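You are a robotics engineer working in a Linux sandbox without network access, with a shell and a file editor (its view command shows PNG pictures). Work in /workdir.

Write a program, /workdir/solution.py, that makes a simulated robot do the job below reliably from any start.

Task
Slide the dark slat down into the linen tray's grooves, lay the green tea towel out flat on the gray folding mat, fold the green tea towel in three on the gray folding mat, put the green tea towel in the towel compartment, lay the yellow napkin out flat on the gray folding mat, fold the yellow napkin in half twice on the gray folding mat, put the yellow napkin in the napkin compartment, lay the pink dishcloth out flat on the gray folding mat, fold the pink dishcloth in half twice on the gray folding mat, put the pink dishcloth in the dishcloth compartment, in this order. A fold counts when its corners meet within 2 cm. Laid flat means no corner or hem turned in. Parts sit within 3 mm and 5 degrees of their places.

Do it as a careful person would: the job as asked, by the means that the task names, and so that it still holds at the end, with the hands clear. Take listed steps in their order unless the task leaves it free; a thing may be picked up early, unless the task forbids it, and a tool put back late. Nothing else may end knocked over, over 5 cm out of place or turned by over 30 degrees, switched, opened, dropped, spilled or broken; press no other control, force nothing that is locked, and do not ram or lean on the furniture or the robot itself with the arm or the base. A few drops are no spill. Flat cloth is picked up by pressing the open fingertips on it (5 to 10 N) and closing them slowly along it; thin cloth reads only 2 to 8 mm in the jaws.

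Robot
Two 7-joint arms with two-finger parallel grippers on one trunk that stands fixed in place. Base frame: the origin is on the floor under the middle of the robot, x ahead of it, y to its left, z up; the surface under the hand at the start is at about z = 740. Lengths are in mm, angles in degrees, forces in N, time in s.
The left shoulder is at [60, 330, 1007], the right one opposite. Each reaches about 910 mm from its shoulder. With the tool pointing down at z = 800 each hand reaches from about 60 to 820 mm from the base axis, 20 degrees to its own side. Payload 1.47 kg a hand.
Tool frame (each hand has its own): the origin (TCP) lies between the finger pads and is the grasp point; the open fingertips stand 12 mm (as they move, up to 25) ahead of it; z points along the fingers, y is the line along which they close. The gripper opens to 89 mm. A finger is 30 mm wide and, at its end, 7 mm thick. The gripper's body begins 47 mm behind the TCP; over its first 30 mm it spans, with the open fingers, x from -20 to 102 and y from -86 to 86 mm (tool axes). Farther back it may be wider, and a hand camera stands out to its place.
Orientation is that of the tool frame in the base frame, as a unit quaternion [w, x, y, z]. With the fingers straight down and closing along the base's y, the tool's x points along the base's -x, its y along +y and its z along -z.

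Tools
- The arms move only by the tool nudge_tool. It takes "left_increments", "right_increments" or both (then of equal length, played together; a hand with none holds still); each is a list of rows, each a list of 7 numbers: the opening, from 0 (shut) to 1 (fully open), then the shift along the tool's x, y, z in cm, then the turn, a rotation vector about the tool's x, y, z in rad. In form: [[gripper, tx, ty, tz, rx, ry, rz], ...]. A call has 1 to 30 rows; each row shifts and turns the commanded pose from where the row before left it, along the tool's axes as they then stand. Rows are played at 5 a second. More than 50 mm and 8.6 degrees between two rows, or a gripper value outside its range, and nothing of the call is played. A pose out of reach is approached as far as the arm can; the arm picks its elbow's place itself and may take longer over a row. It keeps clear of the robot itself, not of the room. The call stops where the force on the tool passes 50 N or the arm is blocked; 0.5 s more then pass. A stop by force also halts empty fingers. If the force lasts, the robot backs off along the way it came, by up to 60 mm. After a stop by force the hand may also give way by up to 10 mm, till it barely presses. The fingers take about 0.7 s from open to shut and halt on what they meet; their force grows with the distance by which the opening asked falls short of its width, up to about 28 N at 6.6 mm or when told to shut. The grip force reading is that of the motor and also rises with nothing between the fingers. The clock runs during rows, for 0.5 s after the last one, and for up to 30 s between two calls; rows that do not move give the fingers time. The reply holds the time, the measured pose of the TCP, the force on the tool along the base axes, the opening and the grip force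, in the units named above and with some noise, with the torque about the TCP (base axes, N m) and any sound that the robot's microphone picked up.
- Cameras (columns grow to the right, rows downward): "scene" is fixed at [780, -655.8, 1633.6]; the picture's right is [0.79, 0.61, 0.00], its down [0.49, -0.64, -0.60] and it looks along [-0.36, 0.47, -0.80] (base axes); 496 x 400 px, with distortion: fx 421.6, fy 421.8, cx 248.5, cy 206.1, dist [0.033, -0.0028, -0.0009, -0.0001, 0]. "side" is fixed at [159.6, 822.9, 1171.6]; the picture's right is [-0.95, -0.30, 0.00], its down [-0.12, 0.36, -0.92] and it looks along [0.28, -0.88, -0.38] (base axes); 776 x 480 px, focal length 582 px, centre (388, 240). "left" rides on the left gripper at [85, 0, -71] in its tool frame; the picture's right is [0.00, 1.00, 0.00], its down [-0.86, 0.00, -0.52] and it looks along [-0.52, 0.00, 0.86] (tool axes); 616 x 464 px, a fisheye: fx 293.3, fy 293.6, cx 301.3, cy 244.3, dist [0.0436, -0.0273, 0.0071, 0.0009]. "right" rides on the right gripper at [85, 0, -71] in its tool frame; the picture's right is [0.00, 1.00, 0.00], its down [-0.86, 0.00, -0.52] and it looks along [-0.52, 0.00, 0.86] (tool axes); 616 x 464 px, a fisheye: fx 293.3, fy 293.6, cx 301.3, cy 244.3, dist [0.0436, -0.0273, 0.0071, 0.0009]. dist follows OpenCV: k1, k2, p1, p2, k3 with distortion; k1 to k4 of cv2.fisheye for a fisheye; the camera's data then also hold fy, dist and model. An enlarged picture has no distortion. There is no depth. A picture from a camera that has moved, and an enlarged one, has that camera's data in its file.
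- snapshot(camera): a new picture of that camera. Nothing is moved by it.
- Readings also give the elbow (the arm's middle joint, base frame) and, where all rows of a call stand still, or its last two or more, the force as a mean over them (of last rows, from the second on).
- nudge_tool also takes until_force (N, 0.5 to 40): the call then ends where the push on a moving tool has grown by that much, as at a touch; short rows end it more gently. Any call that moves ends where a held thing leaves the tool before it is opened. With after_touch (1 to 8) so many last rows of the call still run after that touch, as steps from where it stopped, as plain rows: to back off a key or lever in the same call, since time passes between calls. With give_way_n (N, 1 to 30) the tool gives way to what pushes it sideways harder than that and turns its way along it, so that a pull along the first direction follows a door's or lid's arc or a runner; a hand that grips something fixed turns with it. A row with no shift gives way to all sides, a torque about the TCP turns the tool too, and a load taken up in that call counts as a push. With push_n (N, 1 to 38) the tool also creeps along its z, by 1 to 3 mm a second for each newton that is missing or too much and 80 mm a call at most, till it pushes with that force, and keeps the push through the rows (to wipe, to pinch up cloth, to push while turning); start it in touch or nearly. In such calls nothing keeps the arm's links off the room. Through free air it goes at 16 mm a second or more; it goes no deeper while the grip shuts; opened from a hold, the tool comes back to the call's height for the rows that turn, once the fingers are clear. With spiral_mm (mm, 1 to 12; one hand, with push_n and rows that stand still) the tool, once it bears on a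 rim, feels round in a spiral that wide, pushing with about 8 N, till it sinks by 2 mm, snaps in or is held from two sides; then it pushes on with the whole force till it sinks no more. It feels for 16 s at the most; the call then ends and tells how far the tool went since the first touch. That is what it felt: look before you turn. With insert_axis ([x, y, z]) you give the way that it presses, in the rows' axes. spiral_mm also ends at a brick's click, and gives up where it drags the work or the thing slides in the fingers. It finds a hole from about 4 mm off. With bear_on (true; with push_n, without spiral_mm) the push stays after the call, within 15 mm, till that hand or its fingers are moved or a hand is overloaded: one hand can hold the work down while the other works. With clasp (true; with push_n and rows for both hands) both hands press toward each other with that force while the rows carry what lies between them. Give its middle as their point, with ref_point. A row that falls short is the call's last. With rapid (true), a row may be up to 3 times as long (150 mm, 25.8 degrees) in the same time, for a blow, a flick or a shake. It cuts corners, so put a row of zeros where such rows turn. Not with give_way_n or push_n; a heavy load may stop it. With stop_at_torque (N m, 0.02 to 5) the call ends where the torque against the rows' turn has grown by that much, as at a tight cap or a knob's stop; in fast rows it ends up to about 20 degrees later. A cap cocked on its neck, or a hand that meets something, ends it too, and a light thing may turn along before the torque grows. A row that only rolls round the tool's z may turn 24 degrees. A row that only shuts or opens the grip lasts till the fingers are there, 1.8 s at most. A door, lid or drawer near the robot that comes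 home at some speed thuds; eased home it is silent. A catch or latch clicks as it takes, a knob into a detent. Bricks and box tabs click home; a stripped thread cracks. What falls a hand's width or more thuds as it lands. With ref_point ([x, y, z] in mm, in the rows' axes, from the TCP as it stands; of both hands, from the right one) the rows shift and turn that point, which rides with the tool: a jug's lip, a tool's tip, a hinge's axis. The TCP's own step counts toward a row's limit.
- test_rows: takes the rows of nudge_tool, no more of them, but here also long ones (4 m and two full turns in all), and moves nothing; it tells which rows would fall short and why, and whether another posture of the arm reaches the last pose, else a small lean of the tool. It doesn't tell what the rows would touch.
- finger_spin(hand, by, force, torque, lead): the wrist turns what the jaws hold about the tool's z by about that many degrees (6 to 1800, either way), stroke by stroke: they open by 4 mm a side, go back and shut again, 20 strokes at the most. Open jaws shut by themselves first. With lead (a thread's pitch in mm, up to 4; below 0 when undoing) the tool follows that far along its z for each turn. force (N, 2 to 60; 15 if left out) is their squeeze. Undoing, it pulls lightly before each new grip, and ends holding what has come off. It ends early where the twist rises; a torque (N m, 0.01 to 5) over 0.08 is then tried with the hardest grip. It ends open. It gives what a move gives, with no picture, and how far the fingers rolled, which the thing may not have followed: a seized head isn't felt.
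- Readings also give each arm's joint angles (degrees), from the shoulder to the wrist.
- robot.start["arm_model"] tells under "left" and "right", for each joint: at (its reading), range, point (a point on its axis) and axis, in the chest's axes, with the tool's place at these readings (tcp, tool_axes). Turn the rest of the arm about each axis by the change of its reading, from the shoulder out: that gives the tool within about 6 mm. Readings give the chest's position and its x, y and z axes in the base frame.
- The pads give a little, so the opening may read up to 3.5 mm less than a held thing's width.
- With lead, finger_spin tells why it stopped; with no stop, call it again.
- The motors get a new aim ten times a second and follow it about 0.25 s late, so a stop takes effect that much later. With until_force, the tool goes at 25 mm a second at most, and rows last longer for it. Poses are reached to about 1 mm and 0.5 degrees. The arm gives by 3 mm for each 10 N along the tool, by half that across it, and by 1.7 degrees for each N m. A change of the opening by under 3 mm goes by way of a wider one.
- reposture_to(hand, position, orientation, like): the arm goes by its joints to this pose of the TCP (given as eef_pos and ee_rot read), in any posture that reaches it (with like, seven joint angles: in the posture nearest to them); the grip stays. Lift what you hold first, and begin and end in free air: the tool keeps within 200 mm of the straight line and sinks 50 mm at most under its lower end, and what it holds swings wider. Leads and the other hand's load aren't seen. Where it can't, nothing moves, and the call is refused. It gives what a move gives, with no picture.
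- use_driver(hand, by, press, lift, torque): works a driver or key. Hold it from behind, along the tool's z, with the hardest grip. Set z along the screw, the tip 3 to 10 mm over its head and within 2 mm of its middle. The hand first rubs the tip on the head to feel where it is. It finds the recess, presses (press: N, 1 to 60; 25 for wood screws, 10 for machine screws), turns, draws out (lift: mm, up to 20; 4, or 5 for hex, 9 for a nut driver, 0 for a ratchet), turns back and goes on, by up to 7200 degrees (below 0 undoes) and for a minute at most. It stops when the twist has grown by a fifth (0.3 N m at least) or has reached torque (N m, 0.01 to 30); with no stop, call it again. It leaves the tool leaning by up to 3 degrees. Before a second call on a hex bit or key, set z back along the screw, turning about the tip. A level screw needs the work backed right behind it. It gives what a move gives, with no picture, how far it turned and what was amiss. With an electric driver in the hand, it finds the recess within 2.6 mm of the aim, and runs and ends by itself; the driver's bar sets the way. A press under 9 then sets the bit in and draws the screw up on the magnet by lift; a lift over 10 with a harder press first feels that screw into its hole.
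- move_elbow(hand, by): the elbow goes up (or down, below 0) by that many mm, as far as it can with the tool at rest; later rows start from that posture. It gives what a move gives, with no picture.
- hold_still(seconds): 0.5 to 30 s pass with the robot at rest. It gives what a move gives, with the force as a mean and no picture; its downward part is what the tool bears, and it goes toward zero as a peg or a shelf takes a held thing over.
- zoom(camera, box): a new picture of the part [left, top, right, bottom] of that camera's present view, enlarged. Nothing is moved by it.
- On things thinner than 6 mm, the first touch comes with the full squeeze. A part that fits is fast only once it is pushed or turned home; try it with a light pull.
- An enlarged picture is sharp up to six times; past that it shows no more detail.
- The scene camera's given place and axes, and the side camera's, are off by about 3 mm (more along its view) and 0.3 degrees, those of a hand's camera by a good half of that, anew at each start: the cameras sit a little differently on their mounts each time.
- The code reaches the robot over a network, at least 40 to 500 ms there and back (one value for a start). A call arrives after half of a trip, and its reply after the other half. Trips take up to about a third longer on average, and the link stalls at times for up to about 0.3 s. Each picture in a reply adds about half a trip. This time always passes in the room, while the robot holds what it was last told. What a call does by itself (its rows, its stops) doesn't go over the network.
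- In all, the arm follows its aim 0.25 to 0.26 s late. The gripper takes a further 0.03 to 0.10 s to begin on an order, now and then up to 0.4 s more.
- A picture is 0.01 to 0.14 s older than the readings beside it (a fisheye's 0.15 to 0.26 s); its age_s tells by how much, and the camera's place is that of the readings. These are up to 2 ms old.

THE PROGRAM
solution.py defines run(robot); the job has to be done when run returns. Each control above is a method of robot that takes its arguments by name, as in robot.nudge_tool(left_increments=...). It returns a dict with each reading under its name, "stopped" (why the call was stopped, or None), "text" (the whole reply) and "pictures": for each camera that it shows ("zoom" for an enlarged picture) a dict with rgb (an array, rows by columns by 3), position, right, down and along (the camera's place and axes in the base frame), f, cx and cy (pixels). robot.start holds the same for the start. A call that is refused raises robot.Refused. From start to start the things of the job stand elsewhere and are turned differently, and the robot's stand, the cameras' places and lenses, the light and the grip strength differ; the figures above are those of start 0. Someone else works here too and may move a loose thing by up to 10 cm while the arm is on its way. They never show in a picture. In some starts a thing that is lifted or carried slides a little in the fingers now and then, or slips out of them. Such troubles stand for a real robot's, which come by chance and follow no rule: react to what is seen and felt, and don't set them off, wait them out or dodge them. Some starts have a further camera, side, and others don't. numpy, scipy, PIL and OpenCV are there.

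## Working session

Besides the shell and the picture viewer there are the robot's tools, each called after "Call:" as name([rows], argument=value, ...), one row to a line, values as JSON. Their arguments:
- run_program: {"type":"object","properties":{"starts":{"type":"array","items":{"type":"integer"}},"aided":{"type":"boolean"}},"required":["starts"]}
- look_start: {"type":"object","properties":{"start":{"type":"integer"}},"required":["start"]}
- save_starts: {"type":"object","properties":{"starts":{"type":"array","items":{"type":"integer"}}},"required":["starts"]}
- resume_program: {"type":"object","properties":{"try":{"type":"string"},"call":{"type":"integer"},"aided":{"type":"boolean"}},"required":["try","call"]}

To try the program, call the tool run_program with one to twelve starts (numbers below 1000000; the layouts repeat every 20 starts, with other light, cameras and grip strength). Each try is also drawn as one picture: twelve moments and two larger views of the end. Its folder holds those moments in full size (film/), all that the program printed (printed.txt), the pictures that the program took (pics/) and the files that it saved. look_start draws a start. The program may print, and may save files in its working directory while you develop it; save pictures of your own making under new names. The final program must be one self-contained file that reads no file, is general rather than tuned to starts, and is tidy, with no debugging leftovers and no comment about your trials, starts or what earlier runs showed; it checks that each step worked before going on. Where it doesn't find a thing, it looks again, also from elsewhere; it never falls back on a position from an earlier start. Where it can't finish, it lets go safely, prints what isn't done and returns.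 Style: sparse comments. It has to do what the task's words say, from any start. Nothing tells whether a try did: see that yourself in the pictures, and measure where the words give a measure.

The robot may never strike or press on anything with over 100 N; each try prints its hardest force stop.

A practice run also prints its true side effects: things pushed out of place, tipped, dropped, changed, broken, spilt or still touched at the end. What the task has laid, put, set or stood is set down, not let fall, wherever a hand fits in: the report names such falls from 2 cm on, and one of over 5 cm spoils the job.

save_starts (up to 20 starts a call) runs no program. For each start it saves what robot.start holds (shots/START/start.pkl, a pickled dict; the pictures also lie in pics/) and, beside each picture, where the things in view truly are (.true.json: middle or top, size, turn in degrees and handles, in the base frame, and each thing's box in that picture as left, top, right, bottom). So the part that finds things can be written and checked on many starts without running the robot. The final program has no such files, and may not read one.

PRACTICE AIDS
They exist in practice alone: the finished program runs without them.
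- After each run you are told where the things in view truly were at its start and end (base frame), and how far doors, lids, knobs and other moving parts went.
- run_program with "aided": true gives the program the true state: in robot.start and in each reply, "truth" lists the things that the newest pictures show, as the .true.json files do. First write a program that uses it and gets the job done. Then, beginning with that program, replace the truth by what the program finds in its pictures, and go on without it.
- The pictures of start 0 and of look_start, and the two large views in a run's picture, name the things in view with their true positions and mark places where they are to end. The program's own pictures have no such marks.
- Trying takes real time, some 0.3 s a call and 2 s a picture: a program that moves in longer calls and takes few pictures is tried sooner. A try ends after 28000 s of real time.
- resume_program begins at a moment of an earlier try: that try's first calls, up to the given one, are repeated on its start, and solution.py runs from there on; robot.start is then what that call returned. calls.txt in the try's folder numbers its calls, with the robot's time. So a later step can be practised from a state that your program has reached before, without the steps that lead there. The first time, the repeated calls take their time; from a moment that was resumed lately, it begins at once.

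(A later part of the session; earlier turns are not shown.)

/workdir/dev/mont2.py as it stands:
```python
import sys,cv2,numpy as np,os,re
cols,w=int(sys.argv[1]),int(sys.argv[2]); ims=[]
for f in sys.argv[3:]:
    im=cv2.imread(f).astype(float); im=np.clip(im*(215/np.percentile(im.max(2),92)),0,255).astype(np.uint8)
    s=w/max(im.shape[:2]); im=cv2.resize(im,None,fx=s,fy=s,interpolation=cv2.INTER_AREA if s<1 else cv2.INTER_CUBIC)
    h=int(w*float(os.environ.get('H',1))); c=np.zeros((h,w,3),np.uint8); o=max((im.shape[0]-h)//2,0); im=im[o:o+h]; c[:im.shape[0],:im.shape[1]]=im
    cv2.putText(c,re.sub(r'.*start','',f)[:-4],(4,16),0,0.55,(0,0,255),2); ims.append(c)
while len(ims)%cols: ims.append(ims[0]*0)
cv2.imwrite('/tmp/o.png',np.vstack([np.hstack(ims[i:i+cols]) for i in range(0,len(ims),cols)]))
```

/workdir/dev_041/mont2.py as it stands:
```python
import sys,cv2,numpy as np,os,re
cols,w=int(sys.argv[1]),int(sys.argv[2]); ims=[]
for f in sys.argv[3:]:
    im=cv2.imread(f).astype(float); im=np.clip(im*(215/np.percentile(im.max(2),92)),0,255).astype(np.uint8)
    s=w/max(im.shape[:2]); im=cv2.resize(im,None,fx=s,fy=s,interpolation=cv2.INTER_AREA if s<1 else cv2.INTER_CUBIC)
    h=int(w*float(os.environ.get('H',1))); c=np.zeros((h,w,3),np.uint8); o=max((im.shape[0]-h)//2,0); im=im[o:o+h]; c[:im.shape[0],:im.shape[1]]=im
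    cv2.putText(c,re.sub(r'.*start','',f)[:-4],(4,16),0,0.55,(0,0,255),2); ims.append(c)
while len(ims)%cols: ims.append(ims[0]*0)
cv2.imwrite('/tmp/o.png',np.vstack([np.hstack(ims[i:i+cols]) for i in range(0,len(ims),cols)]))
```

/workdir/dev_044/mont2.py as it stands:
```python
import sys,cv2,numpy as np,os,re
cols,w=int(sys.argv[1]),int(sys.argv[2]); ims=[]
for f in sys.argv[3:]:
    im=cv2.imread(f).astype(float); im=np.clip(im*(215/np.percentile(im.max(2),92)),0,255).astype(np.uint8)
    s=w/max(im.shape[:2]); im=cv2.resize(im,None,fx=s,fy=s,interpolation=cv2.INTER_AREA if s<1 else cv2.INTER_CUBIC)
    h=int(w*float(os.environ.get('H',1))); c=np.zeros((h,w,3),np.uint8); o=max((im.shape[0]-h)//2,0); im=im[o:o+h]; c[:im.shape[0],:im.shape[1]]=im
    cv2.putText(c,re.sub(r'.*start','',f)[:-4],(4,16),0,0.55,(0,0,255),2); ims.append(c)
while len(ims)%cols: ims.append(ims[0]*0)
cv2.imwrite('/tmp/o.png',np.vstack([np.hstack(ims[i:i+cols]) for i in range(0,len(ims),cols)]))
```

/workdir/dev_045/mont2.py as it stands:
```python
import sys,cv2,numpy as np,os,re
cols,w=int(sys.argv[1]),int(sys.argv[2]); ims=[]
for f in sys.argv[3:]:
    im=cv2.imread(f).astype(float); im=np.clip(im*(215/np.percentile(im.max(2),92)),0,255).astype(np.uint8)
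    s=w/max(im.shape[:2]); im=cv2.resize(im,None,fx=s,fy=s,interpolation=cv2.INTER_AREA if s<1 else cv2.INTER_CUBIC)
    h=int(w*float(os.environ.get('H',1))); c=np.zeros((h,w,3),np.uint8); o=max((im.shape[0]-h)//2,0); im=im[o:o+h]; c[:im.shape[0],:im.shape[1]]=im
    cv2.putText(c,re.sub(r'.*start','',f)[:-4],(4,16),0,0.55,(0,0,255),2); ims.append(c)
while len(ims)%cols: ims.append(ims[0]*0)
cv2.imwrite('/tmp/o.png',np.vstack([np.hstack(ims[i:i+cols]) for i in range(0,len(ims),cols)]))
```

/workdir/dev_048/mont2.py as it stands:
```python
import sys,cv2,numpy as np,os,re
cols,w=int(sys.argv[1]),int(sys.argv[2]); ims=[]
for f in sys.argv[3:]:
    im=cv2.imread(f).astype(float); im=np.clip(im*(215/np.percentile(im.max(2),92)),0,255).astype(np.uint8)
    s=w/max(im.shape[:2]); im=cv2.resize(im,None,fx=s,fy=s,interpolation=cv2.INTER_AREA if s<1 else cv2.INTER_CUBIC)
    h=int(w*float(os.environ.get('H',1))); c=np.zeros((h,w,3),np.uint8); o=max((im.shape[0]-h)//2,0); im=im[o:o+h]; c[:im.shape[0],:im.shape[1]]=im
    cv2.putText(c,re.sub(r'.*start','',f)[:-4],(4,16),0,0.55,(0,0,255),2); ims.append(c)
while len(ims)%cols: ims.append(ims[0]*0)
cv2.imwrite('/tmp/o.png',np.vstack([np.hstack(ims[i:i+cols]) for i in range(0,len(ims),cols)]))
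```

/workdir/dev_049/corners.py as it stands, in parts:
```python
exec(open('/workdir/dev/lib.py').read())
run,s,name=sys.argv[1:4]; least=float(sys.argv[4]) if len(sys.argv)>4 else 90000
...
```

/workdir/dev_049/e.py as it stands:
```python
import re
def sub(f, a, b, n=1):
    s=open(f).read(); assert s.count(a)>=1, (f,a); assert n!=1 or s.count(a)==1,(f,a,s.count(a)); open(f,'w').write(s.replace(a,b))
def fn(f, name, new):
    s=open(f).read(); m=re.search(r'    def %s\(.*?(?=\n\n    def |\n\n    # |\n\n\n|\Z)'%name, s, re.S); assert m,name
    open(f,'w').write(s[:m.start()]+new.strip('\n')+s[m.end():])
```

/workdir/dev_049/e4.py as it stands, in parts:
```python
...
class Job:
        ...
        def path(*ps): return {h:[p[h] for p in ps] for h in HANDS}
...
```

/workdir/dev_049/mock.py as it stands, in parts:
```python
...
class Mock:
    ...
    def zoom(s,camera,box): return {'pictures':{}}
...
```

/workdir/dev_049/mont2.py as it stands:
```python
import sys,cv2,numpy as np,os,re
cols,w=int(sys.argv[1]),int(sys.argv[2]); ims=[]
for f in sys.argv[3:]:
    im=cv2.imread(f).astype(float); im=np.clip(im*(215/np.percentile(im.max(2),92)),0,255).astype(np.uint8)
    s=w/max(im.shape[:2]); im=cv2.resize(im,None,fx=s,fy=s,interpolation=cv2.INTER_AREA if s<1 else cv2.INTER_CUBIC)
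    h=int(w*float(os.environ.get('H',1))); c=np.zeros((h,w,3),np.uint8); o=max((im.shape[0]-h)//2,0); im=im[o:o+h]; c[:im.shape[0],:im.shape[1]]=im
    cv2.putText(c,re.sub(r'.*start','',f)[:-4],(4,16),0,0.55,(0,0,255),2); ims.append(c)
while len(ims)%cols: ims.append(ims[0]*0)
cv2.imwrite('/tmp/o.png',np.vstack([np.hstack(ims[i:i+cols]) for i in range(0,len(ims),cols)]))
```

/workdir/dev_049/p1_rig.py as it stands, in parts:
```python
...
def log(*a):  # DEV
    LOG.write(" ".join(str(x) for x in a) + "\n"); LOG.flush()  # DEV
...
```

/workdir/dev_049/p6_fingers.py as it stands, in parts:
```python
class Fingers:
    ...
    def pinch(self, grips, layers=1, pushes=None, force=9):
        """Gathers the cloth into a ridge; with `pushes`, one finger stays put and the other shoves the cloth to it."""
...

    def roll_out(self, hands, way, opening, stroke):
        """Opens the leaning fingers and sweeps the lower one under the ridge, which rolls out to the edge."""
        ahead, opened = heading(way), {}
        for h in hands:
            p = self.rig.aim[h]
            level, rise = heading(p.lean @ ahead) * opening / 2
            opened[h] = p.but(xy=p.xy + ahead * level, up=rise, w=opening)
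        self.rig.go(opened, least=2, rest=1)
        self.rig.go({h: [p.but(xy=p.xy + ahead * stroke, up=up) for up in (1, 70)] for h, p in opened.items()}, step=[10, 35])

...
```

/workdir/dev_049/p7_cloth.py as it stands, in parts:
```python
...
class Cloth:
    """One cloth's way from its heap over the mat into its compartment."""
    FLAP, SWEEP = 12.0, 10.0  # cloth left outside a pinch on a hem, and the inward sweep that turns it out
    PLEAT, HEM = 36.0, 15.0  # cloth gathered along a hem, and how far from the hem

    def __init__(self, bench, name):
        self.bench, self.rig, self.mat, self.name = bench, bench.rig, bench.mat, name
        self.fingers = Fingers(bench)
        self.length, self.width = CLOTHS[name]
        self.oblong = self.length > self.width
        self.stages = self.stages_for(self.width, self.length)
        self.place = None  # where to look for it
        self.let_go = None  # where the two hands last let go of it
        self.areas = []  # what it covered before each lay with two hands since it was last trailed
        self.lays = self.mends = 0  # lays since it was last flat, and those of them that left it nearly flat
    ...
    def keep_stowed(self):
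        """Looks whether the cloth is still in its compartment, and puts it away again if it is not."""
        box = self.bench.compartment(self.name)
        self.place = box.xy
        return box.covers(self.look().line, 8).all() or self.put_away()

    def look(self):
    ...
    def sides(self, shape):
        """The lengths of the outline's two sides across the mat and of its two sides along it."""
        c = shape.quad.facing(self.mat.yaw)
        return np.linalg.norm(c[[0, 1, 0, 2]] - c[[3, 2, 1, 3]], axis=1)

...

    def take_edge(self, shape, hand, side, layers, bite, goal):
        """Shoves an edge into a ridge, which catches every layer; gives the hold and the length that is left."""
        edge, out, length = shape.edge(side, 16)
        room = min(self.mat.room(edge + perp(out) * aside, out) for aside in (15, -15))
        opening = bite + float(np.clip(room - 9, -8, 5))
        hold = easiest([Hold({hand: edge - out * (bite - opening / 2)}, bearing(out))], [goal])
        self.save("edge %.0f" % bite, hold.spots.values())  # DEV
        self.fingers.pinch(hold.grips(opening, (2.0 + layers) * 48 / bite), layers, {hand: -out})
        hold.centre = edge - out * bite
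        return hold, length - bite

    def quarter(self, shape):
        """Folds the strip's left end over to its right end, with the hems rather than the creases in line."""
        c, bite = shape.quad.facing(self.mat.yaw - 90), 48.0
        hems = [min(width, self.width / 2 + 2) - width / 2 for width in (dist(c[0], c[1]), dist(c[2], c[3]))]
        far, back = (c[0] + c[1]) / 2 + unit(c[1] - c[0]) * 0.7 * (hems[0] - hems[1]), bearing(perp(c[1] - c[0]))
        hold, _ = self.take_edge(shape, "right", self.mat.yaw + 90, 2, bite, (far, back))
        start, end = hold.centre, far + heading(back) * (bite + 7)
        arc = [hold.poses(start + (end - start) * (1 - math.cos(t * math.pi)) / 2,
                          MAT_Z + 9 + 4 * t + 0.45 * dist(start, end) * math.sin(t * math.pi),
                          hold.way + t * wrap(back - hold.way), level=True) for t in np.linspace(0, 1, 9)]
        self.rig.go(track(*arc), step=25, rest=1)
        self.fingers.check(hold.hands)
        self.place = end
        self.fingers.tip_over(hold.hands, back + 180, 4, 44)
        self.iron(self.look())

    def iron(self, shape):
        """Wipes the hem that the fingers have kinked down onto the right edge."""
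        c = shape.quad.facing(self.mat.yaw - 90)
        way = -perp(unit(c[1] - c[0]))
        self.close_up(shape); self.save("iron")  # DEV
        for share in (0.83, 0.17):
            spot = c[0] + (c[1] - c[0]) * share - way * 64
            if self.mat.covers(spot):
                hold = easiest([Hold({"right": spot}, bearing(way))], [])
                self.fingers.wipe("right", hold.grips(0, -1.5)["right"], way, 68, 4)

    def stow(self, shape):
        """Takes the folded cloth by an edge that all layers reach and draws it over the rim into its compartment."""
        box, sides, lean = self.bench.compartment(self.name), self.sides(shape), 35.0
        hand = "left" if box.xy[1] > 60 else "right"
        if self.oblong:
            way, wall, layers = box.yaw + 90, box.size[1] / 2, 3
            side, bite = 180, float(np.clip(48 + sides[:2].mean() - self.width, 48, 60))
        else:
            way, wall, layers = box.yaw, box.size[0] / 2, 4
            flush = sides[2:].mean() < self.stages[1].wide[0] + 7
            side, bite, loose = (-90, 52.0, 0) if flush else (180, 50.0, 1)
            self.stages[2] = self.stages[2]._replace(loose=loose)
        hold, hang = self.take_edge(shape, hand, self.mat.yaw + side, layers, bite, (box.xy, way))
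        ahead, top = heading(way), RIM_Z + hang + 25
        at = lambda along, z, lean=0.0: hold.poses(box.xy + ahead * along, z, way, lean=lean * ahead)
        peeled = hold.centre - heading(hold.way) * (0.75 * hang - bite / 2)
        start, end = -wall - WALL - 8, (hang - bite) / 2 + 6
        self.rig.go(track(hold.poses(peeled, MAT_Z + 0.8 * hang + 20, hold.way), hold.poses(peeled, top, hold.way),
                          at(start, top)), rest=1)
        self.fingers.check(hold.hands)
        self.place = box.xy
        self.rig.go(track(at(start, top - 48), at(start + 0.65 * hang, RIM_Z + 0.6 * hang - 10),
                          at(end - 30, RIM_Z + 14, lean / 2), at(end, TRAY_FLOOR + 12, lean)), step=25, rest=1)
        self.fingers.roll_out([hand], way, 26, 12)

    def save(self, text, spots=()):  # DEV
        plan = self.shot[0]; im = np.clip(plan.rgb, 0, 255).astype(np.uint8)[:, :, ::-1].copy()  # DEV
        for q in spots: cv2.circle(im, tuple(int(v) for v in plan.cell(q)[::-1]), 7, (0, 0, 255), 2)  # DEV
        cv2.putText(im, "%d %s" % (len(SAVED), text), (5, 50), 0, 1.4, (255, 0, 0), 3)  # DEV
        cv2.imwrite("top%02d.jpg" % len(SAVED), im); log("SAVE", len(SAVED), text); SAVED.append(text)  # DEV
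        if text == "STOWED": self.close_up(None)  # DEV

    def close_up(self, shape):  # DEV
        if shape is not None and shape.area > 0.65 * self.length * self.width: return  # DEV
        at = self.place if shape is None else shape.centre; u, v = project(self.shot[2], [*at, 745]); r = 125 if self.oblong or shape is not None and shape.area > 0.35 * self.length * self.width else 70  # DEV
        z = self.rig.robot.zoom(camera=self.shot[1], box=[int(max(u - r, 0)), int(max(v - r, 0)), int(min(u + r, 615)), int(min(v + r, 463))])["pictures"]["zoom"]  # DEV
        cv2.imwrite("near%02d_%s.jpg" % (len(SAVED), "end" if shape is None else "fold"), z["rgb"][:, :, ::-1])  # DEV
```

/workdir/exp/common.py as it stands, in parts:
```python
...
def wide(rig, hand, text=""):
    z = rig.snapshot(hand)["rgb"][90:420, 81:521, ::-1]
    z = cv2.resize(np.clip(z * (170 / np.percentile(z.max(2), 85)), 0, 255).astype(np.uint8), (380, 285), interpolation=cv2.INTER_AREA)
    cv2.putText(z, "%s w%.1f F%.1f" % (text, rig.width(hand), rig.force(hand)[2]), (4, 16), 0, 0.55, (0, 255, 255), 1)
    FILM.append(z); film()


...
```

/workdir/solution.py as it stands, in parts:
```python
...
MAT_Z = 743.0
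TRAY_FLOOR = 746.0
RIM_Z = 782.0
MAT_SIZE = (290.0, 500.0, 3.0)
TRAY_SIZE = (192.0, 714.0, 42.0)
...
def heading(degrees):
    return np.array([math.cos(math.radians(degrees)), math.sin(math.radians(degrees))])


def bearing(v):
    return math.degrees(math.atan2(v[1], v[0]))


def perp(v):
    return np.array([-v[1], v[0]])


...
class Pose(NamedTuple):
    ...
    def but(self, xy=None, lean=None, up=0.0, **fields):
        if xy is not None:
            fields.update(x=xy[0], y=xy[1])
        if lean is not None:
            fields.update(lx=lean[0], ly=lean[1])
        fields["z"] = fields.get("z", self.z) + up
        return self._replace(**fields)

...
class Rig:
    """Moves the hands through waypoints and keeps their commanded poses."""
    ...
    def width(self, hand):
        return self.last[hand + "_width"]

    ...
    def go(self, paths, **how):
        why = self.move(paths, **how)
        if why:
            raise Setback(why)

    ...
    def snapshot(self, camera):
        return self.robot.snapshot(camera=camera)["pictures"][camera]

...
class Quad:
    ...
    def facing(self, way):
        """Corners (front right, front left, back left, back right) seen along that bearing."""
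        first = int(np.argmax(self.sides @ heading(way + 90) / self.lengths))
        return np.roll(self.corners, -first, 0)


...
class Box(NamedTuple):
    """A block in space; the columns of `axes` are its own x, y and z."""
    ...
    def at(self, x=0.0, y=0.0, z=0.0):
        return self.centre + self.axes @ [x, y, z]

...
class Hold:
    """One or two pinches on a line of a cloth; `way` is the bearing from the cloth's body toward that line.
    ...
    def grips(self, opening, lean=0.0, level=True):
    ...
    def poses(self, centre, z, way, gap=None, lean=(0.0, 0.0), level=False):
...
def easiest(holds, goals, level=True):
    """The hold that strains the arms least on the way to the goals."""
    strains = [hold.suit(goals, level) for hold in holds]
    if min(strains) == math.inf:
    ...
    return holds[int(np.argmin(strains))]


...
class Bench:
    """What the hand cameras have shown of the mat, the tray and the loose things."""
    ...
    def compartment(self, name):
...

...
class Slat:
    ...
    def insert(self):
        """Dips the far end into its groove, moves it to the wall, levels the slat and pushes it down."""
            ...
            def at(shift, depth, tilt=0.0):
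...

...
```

View /tmp/o.png

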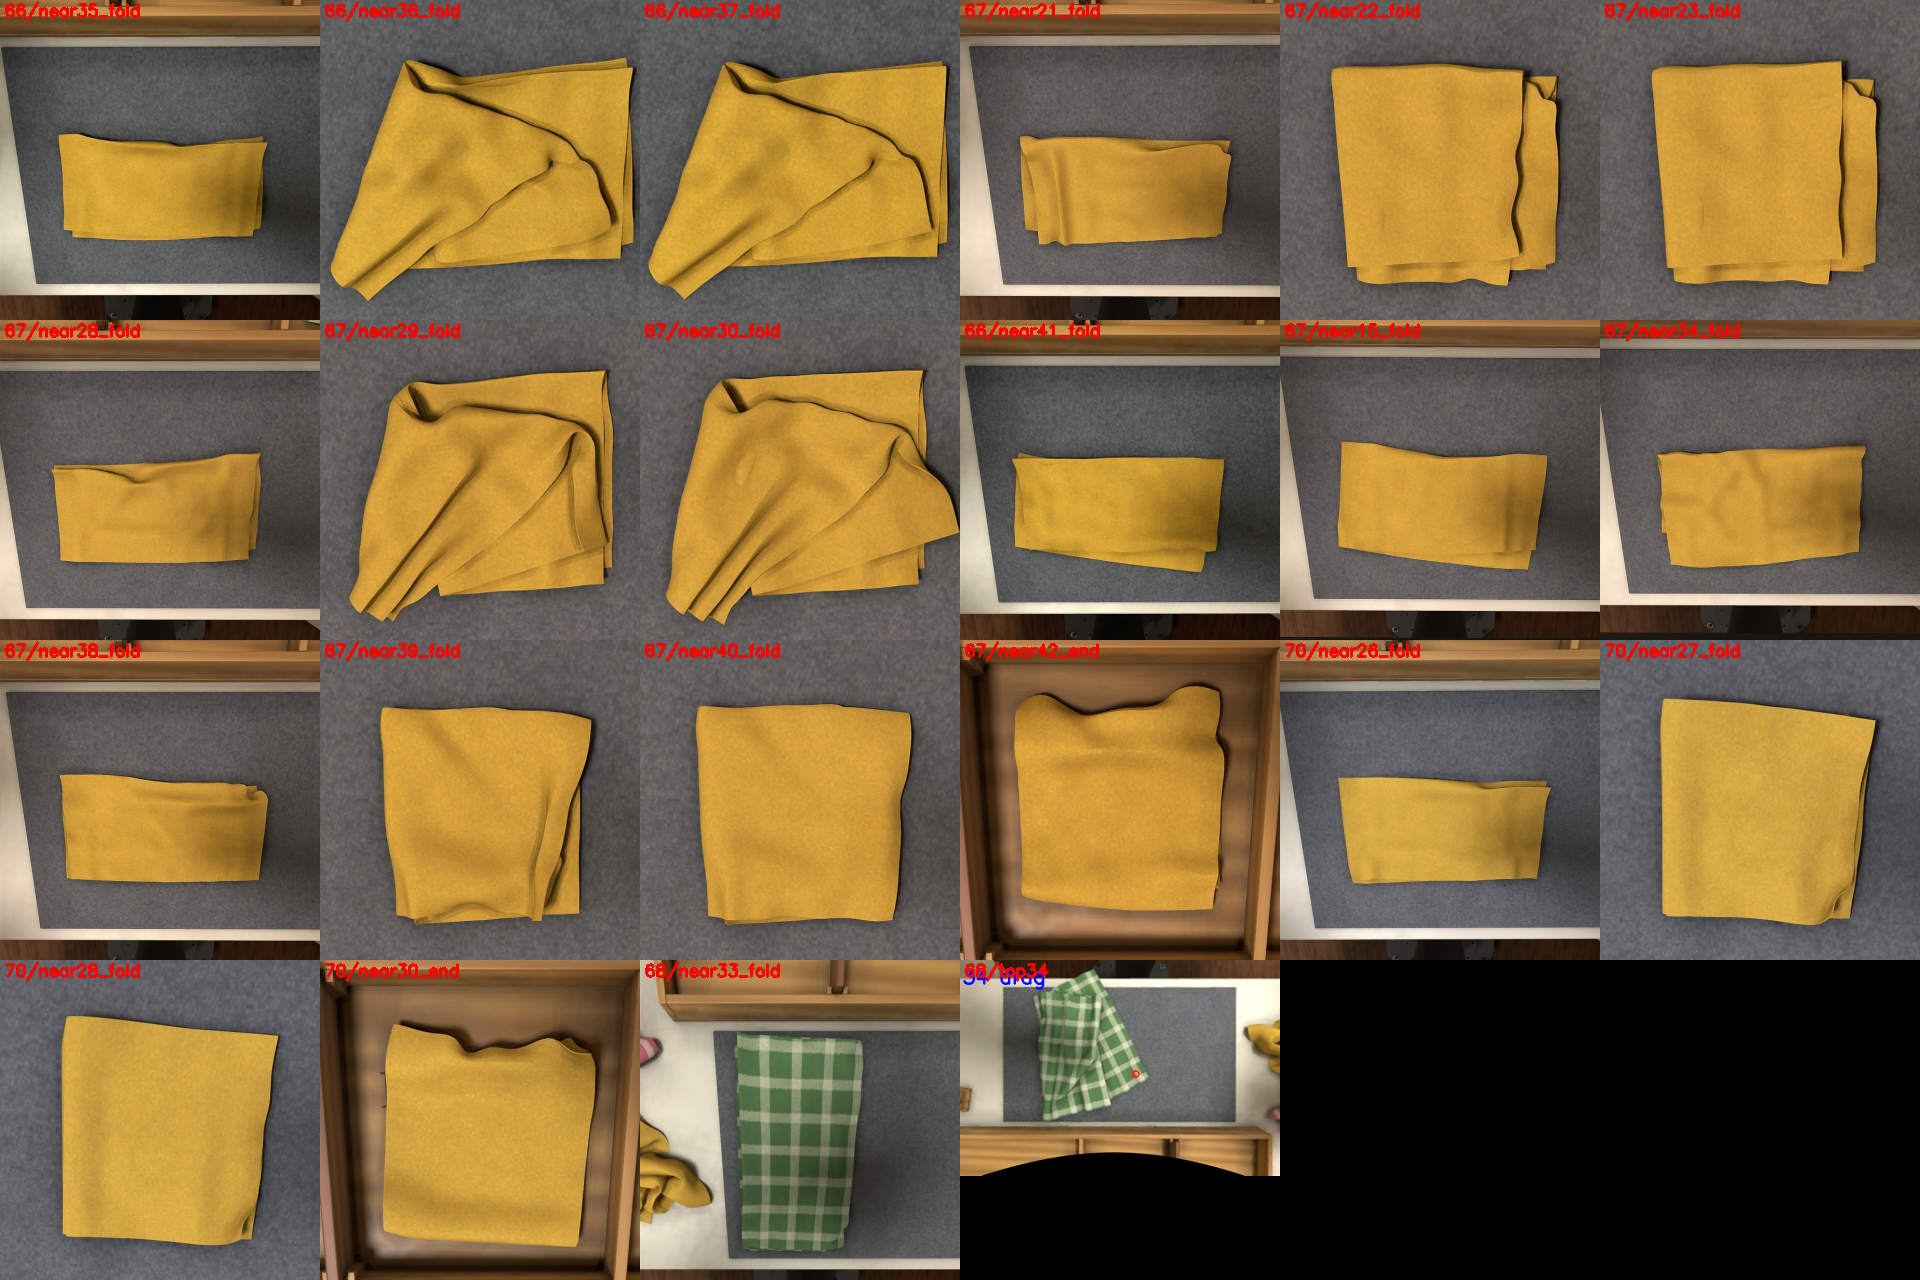

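```bash
cd /workdir/runs; python3 - <<'EOF'
import cv2,numpy as np
ims=[]
for s,ks in ((65,[17,18,21,22,23,24,25,26,31,32,38,39,44,45,46,47,48,49]),(68,[25,26,29,30]),(70,[36,37,38,39,40,41])):
    for k in ks:
        im=cv2.imread(f'049_start{s}/top{k:02d}.jpg')
        if im is None: continue
        t=im[10:60,:360].copy(); im=im[30:390,110:640].copy(); im[:25,:180]=cv2.resize(t,(180,25))
        im=np.clip(im*(215/np.percentile(im.max(2),92)),0,255).astype(np.uint8); ims.append(cv2.resize(im,(400,272),interpolation=cv2.INTER_AREA))
while len(ims)%5: ims.append(ims[0]*0)
cv2.imwrite('/tmp/o.png',np.vstack([np.hstack(ims[i:i+5]) for i in range(0,len(ims),5)]))
EOF
grep -E '^(LOOK|SAVE)' 049_start70/log.txt | tail -26 | cut -c1-100
```

```text
SAVE 28 edge 52
LOOK yellow area 17531.0 True [128. 135. 127. 137.] misfit 6.6 [2. 5. 2. 5.] [648. -58.] yaw -3
SAVE 29 STOWED
LOOK pink area 18232.0 True [101. 188. 126. 184.] misfit 28.0 [10.  4. 25. 28.] [550. 358.] yaw 31
SAVE 30 drag
LOOK pink area 29171.0 True [235. 175. 216. 115.] misfit 21.9 [ 1. 12. 20. 14.] [ 397. -106.] yaw 15
SAVE 31 0.7 179 hem
LOOK pink area 29754.0 True [250. 157. 214. 121.] misfit 39.8 [ 8. 11. 40.  6.] [337.  13.] yaw -0
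SAVE 32 0.6 0 diag
LOOK pink area 40439.0 True [247. 215. 142. 218.] misfit 19.2 [14. 19. 15.  6.] [436.  -4.] yaw -16
SAVE 33 0.6 179 hem
LOOK pink area 37383.0 True [156. 170. 238. 249.] misfit 32.1 [ 7. 27. 32. 14.] [375. -37.] yaw 3
SAVE 34 1.1 0 hem
LOOK pink area 60912.0 True [253. 247. 237. 253.] misfit 15.9 [16.  9.  8.  2.] [404. -15.] yaw 3
SAVE 35 1.3 0 hem
LOOK pink area 57588.0 True [248. 224. 236. 252.] misfit 19.9 [20.  1.  3.  9.] [428.   3.] yaw -7
SAVE 36 1.1 179 hem
LOOK pink area 62264.0 True [243. 250. 254. 251.] misfit 16.4 [16.  2.  7.  4.] [390. -27.] yaw -7
SAVE 37 2.1 0 hem
LOOK pink area 64273.0 True [255. 254. 256. 248.] misfit 16.8 [17.  1.  3.  2.] [407.  -5.] yaw -2
SAVE 38 wipe 67
LOOK pink area 64285.0 True [254. 248. 256. 254.] misfit 14.6 [15.  1.  3.  3.] [388. -22.] yaw 0
SAVE 39 1.8 179 over
LOOK pink area 51651.0 True [243. 208. 260. 205.] misfit 19.9 [ 3. 16.  3. 20.] [362. -14.] yaw 1
SAVE 40 1.2 0 hem
LOOK pink area 63841.0 True [260. 251. 247. 252.] misfit 17.4 [ 6.  3. 17.  4.] [413.  11.] yaw -3
[ WARN:0@0.277] global loadsave.cpp:275 findDecoder imread_('049_start70/top41.jpg'): can't open/read file: check file path/integrity
```

View /tmp/o.png

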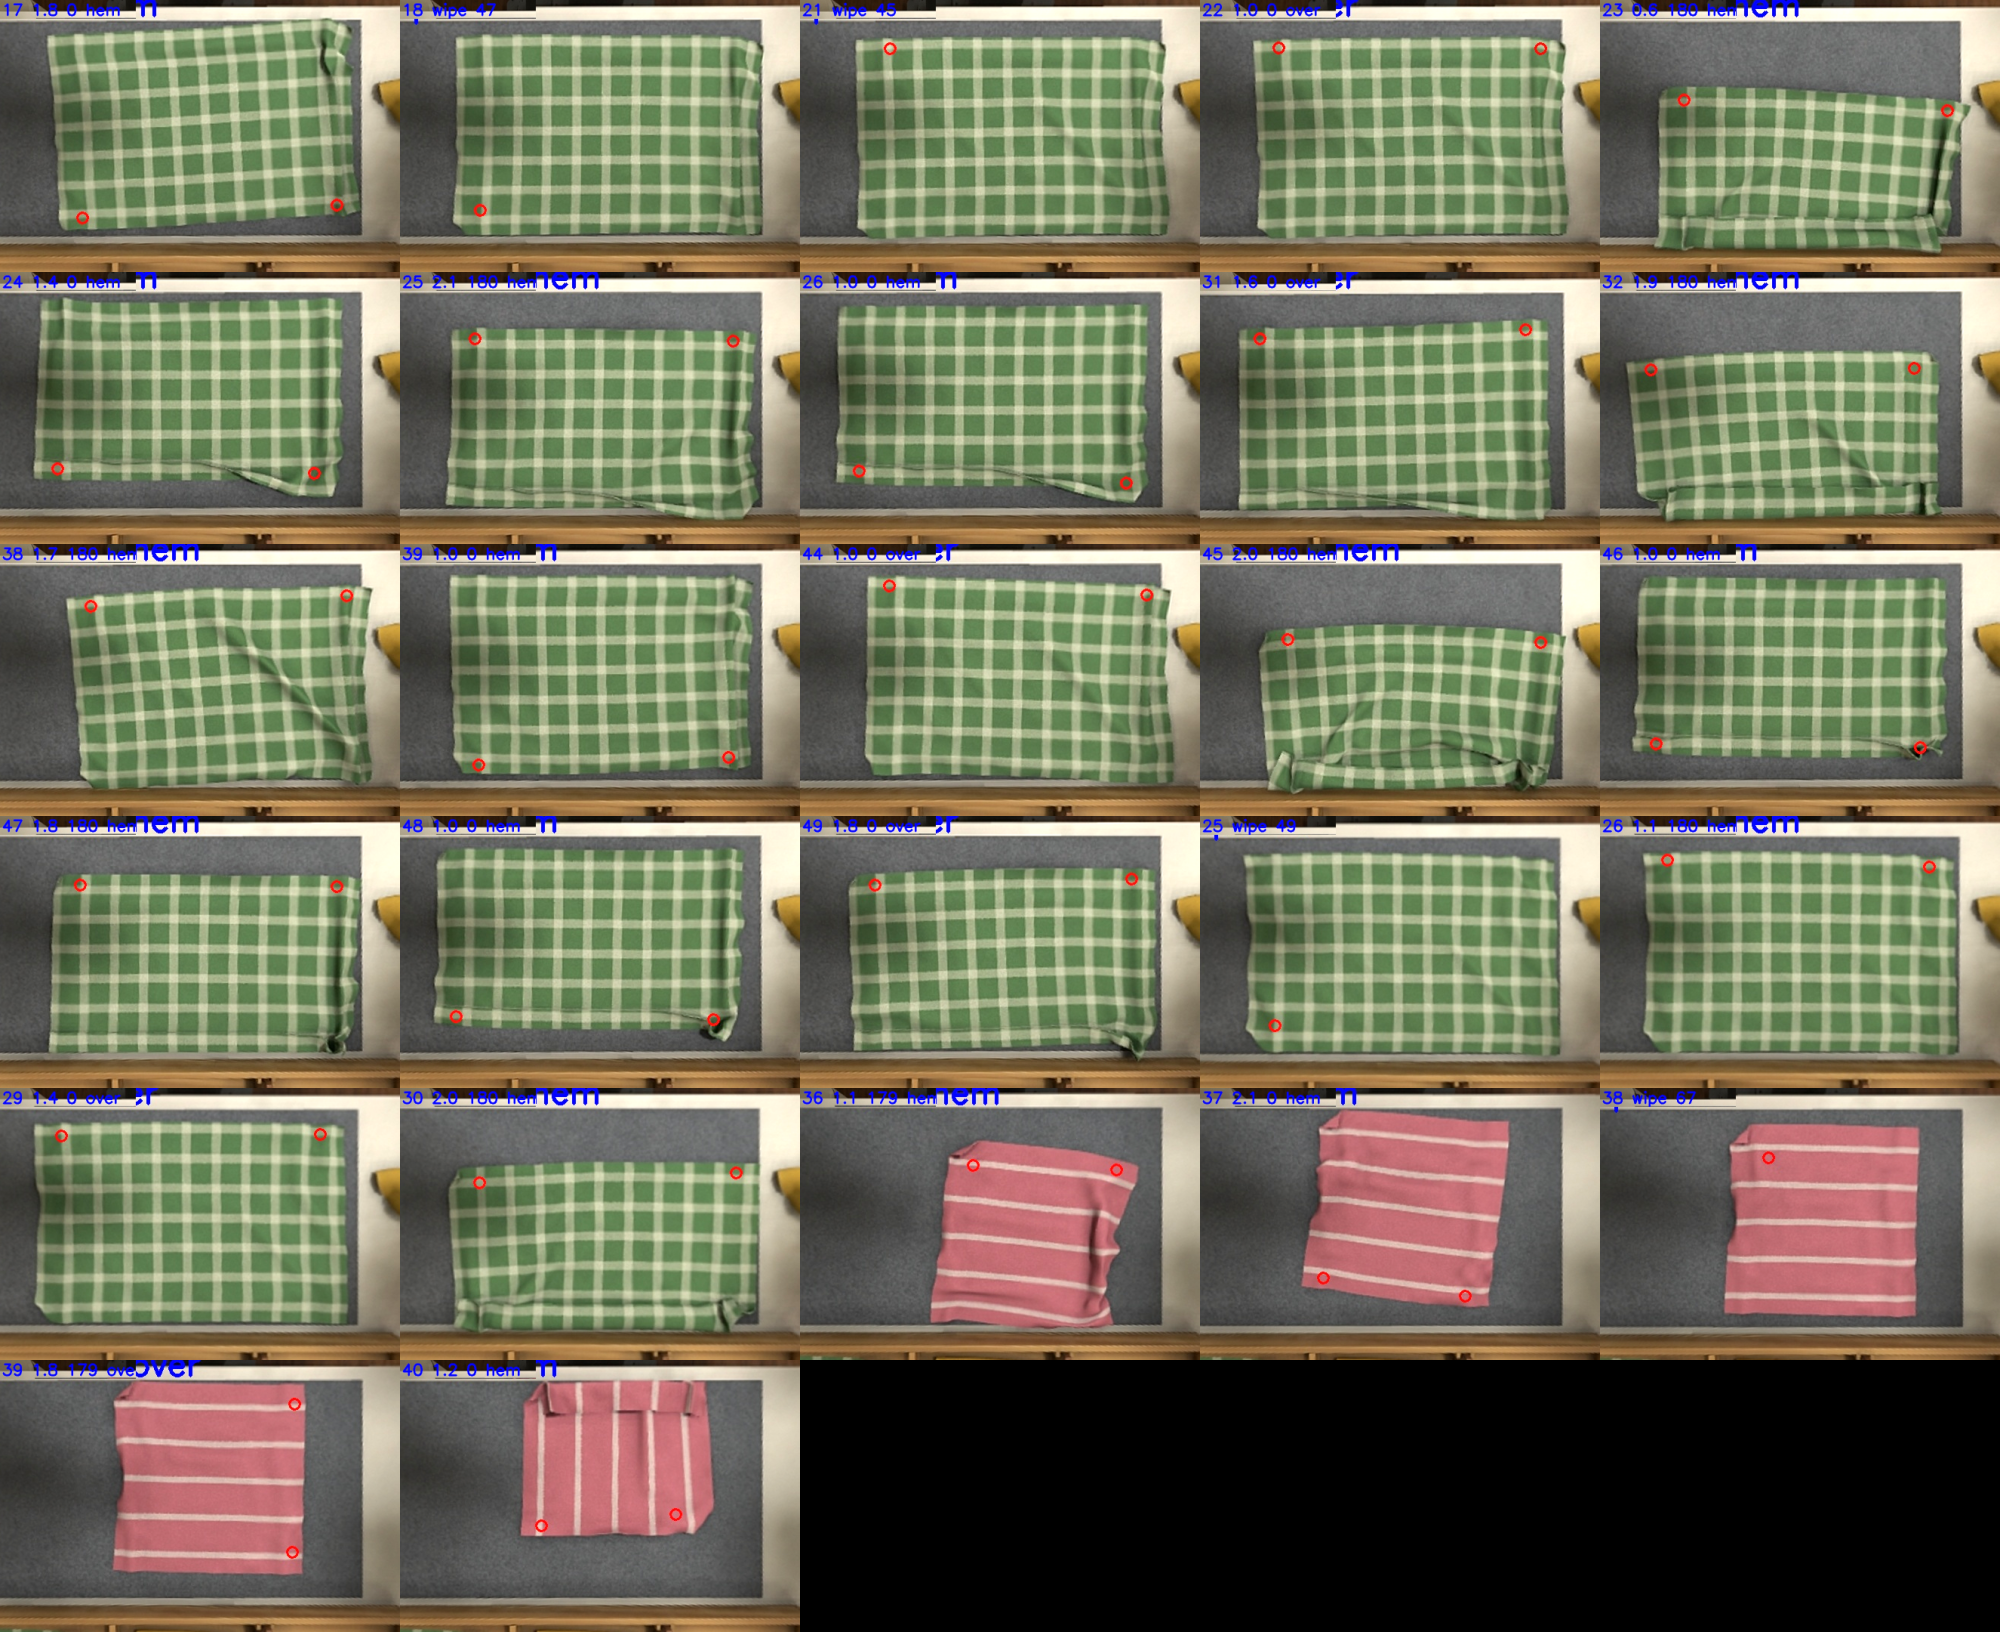

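```bash
cd /workdir/runs; python3 - <<'EOF'
import re,glob
for d in sorted(glob.glob('04[589]_start*')):
    L=open(d+'/log.txt').read().split('\n')
    for i,l in enumerate(L):
        if re.match(r'SAVE \d+ crease',l):
            pre=[x for x in L[max(0,i-12):i] if x.startswith('LOOK')]
            if not pre or 'green' in pre[-1] or d[:3]=='045': continue
            j=i+1; seg=[]
            while j<len(L) and not L[j].startswith('STATE'): seg.append(L[j]); j+=1
            p=[x for x in seg if x.startswith('PINCH')]; ex=[x for x in seg if x.startswith('EXCESS')]
            k=[n for n,x in enumerate(seg) if x.startswith('PRESS')][0]
            print(d[:3],d[9:],l[5:8],re.search(r'\w+ area.*?\]',pre[-1]).group(0)[:1],re.search(r'True (\[.*?\])',pre[-1]).group(1),re.findall(r'[\d.]+(?=\))',p[-1]),re.findall(r'(\w) \[(\d+), \S+ \S+ \S+ (\S+), .*?err \[(\S+),',seg[k-1]),ex[0][9:38] if ex else '')
EOF
grep -n "ridge" ../dev_045/p7_cloth.py | head; grep -n -m3 " 19[01]\.\| 18[89]\." 049_start65/calls.txt; sed -n '/ 188\./,+4p' 049_start65/calls.txt | cut -c1-100 | head; head -3 049_start65/calls.txt | cut -c1-150
```

```text
048 45 4 c y [265. 267. 262. 256.] ['2.6'] [('l', '396', '1', '-1.2'), ('q', '27', '-1', '1.7')] [27.8 -7.2 11.2  5.1] seams 2
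048 45 12  y [258. 257. 261. 260.] ['2.1', '2.5'] [('l', '402', '2', '0.3'), ('q', '41', '10', '-1.5')] [ 2.5 -1.1  5.2 16.7] seams 0
048 45 15  y [259. 264. 262. 254.] ['2.3', '2.8'] [('l', '393', '2', '-0.1'), ('q', '58', '16', '-3.2')] [-13.5 -12.5   5.8   6. ] sea
048 46 5 c p [256. 256. 251. 251.] ['2.9', '2.8'] [('l', '411', '1', '0.4'), ('q', '78', '35', '0.2')] [3.7 3.7 2.6 3.4] seams 0.0 0
048 46 18  p [258. 255. 250. 253.] ['2.7', '3.4'] [('l', '398', '1', '0.8'), ('r', '397', '2', '-2.0')] [-13.5   2.9   3.1   8.2] sea
048 47 3 c y [260. 264. 267. 267.] ['2.5', '2.3'] [('l', '394', '2', '-0.1'), ('q', '26', '-2', '0.7')] [-10.  -11.4  -0.7   8.9] sea
048 48 6 c p [254. 255. 255. 254.] ['2.9', '2.9'] [('l', '406', '1', '0.3'), ('q', '24', '5', '1.5')] [2.8 2.4 4.2 0.5] seams 0.0 0
048 48 16  p [256. 253. 253. 256.] ['2.9', '2.7'] [('l', '402', '1', '2.4'), ('q', '9', '-5', '1.1')] [1.9 2.7 3.5 2.6] seams 0.0 0
048 49 3 c y [261. 263. 260. 258.] ['2.6', '10.3'] [('l', '396', '2', '-0.3'), ('q', '34', '7', '-0.2')] [-0.2  0.8  1.5  9. ] seams 0
048 49 13  y [262. 266. 258. 256.] ['2.1', '6.1'] [('l', '418', '1', '0.1'), ('q', '42', '11', '0.8')] [ 1.2 -0.6  4.6  8.6] seams 0
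048 50 9 c p [252. 253. 253. 254.] ['3.1', '2.6'] [('l', '402', '2', '0.2'), ('q', '44', '16', '-0.2')] [2.4 2.4 4.7 2. ] seams 0.0 0
048 50 15  p [248. 249. 250. 253.] ['2.6', '2.6'] [('l', '396', '1', '0.6'), ('q', '69', '27', '2.2')] [-1.1  2.   2.7  2.3] seams 4
048 51 2 c y [255. 261. 254. 248.] ['2.1', '8.4'] [('l', '394', '1', '1.0'), ('q', '91', '38', '-2.5')] [  8.8 -13.5  -1.2   6.8] sea
048 51 5 c y [259. 261. 264. 264.] ['2.7', '2.6'] [('l', '395', '1', '-1.7'), ('q', '30', '1', '-1.2')] [  7.1 -17.    3.7   4.5] sea
048 51 14  y [262. 263. 255. 257.] ['2.4', '2.4'] [('l', '398', '2', '-0.5'), ('q', '46', '11', '-0.7')] [12.4 -1.8  1.5 13.8] seams 0
048 52 8 c p [249. 246. 247. 248.] ['4.0', '2.9'] [('l', '379', '2', '0.2'), ('q', '45', '14', '-0.8')] [-12.3 -11.4  -0.9   3.5] sea
049 66 34  y [261. 265. 260. 261.] ['9.2', '2.2'] [('l', '401', '2', '0.0'), ('q', '82', '32', '0.1')] [-13.5  -1.3  -0.7  12.2] sea
049 66 40  y [259. 259. 264. 260.] ['2.9', '2.5'] [('l', '402', '2', '3.1'), ('q', '19', '-3', '-0.6')] [ 20.5 -16.1   9.   17.5] sea
049 67 14  y [258. 253. 260. 270.] ['2.7', '1.8'] [('l', '398', '2', '1.5'), ('q', '84', '33', '0.8')] [16.1 -1.   1.1 12.8] seams 3
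049 67 20  y [264. 270. 266. 257.] ['2.3', '3.0'] [('l', '413', '1', '-0.6'), ('q', '42', '8', '-1.5')] [-11.2   6.9   7.9   9.7] sea
049 67 27  y [260. 267. 262. 267.] ['2.9', '1.7'] [('l', '400', '2', '0.7'), ('q', '42', '9', '0.7')] [  3.1 -11.9   4.5   9.7] sea
049 67 33  y [263. 269. 261. 257.] ['2.1', '10.4'] [('l', '398', '2', '1.4'), ('q', '63', '15', '-0.7')] [ 4.9 18.3 -3.9  5.3] seams 0
049 67 37  y [263. 267. 262. 262.] ['2.4', '2.6'] [('l', '400', '2', '1.3'), ('q', '77', '24', '-0.4')] [-10.8   4.8   4.   11. ] sea
049 70 25  y [262. 265. 265. 262.] ['2.4', '2.9'] [('l', '396', '2', '3.0'), ('q', '23', '-3', '0.6')] [-12.8   2.9   3.1  -0.7] sea
177:        ridge = heading(pose.yaw)
178:        prints = np.array([pose.xy + ridge * a + perp(ridge) * b * (pose.w / 2 + 8)
344:    def take_crease(self, shape, way, share, ridge, goals):
351:        self.fingers.pinch(hold.grips(ridge, -1.5), pushes={h: heading(hold.way) for h in HANDS}, force=10)
352:        hold.centre = hold.centre + heading(hold.way) * ridge / 2
362:        way, ridge = self.mat.yaw + 90, 44.0
364:        front, rise = (c[0] + c[1]) / 2, self.sides(shape)[2:].mean() / 3 - ridge / 2
365:        hold = self.take_crease(shape, way, 1 / 3, ridge, [(front, way)])
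374:        way, ridge = self.mat.yaw + 90, 56.0
375:        hang = (self.length - ridge) / 2
100:100 188.7 s nudge_tool
101:101 188.8 s snapshot
102:102 190.7 s reposture_to
100 188.7 s nudge_tool
101 188.8 s snapshot
102 190.7 s reposture_to
103 190.9 s zoom
104 193.1 s nudge_tool
1 2.8 s nudge_tool
2 2.9 s snapshot
3 3.0 s snapshot
```

```bash
cd /workdir/dev; cat > /tmp/ed2.py <<'EOF'
import sys; sys.path.insert(0,'/workdir/dev')
from e import *
f='p7_cloth.py'
sub(f,"""how far from the hem
""","""how far from the hem
    BITES = 44.0, 39.0, 66.0  # how much of a folded edge is gathered, try by try
    LEAN = 35.0  # of the fingers when they let such an edge go
""")
fn(f,"take_edge",'''
    def take_edge(self, shape, hand, side, layers, goal):
        """Shoves an edge into a ridge, which catches every layer; gives the hold, the bite and the length left.

        A ridge that props the fingers open leaves its inner layers loose, so it is rolled out and gathered anew."""
        edge, out, length = shape.edge(side, 16)
        room = min(self.mat.room(edge + perp(out) * aside, out) for aside in (15, -15))
        for bite in self.BITES:
            opening = bite + float(np.clip(room - 9, -8, 5))
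            hold = easiest([Hold({hand: edge - out * (bite - opening / 2)}, bearing(out))], [goal])
            self.save("edge %.0f" % bite, hold.spots.values())  # DEV
            self.fingers.pinch(hold.grips(opening, (2.0 + layers) * 48 / bite), layers, {hand: -out})
            hold.centre = edge - out * bite
            if self.rig.width(hand) < 5 + 0.65 * layers or bite == self.BITES[-1]:
                return hold, bite, length - bite
            self.rig.go(hold.poses(hold.centre, MAT_Z + 12, hold.way, lean=self.LEAN * out), rest=1)
            self.fingers.roll_out(hand, hold.way)
''')
sub(f,"c, bite = shape.quad.facing(self.mat.yaw - 90), 48.0","c = shape.quad.facing(self.mat.yaw - 90)")
sub(f,"""hold, _ = self.take_edge(shape, "right", self.mat.yaw + 90, 2, bite, (far, back))""","""hold, bite, _ = self.take_edge(shape, "right", self.mat.yaw + 90, 2, (far, back))""")
sub(f,"""        box, sides, lean = self.bench.compartment(self.name), self.sides(shape), 35.0
""","""        box = self.bench.compartment(self.name)
""")
sub(f,"""            way, wall, layers = box.yaw + 90, box.size[1] / 2, 3
            side, bite = 180, float(np.clip(48 + sides[:2].mean() - self.width, 48, 60))
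""","""            way, wall, layers, side = box.yaw + 90, box.size[1] / 2, 3, 180
""")
sub(f,"""            way, wall, layers = box.yaw, box.size[0] / 2, 4
            flush = sides[2:].mean() < self.stages[1].wide[0] + 7
            side, bite, loose = (-90, 52.0, 0) if flush else (180, 50.0, 1)
            self.stages[2] = self.stages[2]._replace(loose=loose)
        hold, hang = self.take_edge(shape, hand, self.mat.yaw + side, layers, bite, (box.xy, way))
""","""            flush = self.sides(shape)[2:].mean() < self.stages[1].wide[0] + 7
            way, wall, layers, side = box.yaw, box.size[0] / 2, 4, -90 if flush else 180
            self.stages[2] = self.stages[2]._replace(loose=0 if flush else 1)
        hold, bite, hang = self.take_edge(shape, hand, self.mat.yaw + side, layers, (box.xy, way))
""")
sub(f,"""                          at(end - 30, RIM_Z + 14, lean / 2), at(end, TRAY_FLOOR + 12, lean)), step=25, rest=1)
        self.fingers.roll_out([hand], way, 26, 12)""","""                          at(end - 30, RIM_Z + 14, self.LEAN / 2), at(end, TRAY_FLOOR + 12, self.LEAN)), step=25, rest=1)
        self.fingers.roll_out(hand, way)""")
fn('p6_fingers.py',"roll_out",'''
    def roll_out(self, hand, way, opening=26.0, stroke=12.0):
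        """Opens the leaning fingers and sweeps the lower one under the ridge, which rolls out to the edge."""
        ahead, p = heading(way), self.rig.aim[hand]
        level, rise = heading(p.lean @ ahead) * opening / 2
        p = p.but(xy=p.xy + ahead * level, up=rise, w=opening)
        self.rig.go({hand: p}, least=2, rest=1)
        self.rig.go({hand: [p.but(xy=p.xy + ahead * stroke, up=up) for up in (1, 70)]}, step=[10, 35])
''')
EOF
python3 /tmp/ed2.py; cat > x2.py <<'EOF'


def run(robot):
    rig = Rig(robot)
    bench = Bench(rig)
    bench.tray = Box.level((652, -130), 740, 0, TRAY_SIZE); bench.mat = Box.level((401, -70), 740, 0, MAT_SIZE)
    if rig.last["time_s"] < 100:
        raise RuntimeError("practice harness")
    c = Cloth(bench, "green")
    c.place = np.array([405.0, 100.0])
    shape = c.look()
    edge, out, length = shape.edge(180, 16)
    hand = "right"
    for n, bite in enumerate((44, 53, 44, 39, 53, 66)):
        opening = bite + 5
        hold = easiest([Hold({hand: edge - out * (bite - opening / 2)}, bearing(out))], [(np.array([652.0, -314]), 90)])
        c.fingers.pinch(hold.grips(opening, 5 * 48 / bite), 3, {hand: -out})
        hold.centre = edge - out * bite
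        w = rig.width(hand)
        z = robot.zoom(camera=hand, box=[235, 215, 365, 315])["pictures"]["zoom"]
        cv2.imwrite("jaw%d_%d.jpg" % (n, bite), z["rgb"][:, :, ::-1])
        rig.go(hold.poses(hold.centre, MAT_Z + 12, hold.way, lean=35 * out), rest=1)
        w2 = rig.width(hand)
        c.fingers.roll_out(hand, hold.way)
        cv2.imwrite("let%d_%d.jpg" % (n, bite), rig.snapshot(hand)["rgb"][60:360, 110:500, ::-1])
        print(bite, w, w2, round(rig.last["time_s"]), round(time.monotonic() - rig.began))
    shape = c.look(); c.close_up(shape); print(c.sides(shape))
EOF
cd ..; cat dev/p[1-7]_*.py dev/x2.py > solution.py; python3 -m py_compile solution.py
```

```text
(no output)
```

Call:
resume_program(try="049_start65", call=102)

```text
start 65: the program ran to its end; ended at 278 s after 66 calls; force stops 0; side effects: none; picture: runs/050_start65/film.png
truly, at the start (base frame, mm): dark slat middle [477.0, -496.0, 773.0], turned -18.0 degrees; green tea towel middle [374.0, -418.0, 758.0]; gray folding mat top [401.0, -70.0, 743.0], turned -90.0 degrees; towel compartment top [652.0, -314.0, 746.0], turned -90.0 degrees; yellow napkin middle [387.0, 293.0, 759.0]; napkin compartment top [652.0, -53.0, 746.0], turned -90.0 degrees; pink dishcloth middle [540.0, 346.0, 756.0]; dishcloth compartment top [652.0, 131.0, 746.0], turned -90.0 degrees; linen tray middle [652.0, -130.0, 761.0], turned -90.0 degrees; slat stand middle [477.0, -496.0, 751.0], turned -18.0 degrees
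truly, at the end (base frame, mm): dark slat middle [652.0, 39.0, 771.0], turned 90.0 degrees; green tea towel middle [406.0, 99.0, 749.0]; gray folding mat top [401.0, -70.0, 743.0], turned -90.0 degrees; towel compartment top [652.0, -314.0, 746.0], turned -90.0 degrees; yellow napkin middle [387.0, 293.0, 759.0]; napkin compartment top [652.0, -53.0, 746.0], turned -90.0 degrees; pink dishcloth middle [540.0, 346.0, 756.0]; dishcloth compartment top [652.0, 131.0, 746.0], turned -90.0 degrees; slat stand middle [477.0, -496.0, 751.0], turned -18.0 degrees; linen tray middle [652.0, -130.0, 761.0], turned -90.0 degrees
44 6.5 6.3 208 126
53 6.2 6.1 221 218
44 6.4 6.1 234 317
39 8.5 8.5 248 407
53 6.5 5.7 262 504
66 10.5 10.5 275 593
[265.10470322 255.57682796 141.74451892 135.65572179]
```

```bash
cd /workdir/runs; d=$(ls -dt */ | head -1); echo $d; ls $d; H=0.78 python3 ../dev/mont2.py 6 330 $d/jaw*.jpg $d/let*.jpg $d/near*.jpg
```

```text
050_start65/
calls.txt
film
film.png
jaw0_44.jpg
jaw1_53.jpg
jaw2_44.jpg
jaw3_39.jpg
jaw4_53.jpg
jaw5_66.jpg
let0_44.jpg
let1_53.jpg
let2_44.jpg
let3_39.jpg
let4_53.jpg
let5_66.jpg
log.txt
near00_fold.jpg
pics
printed.txt
solution.py
```

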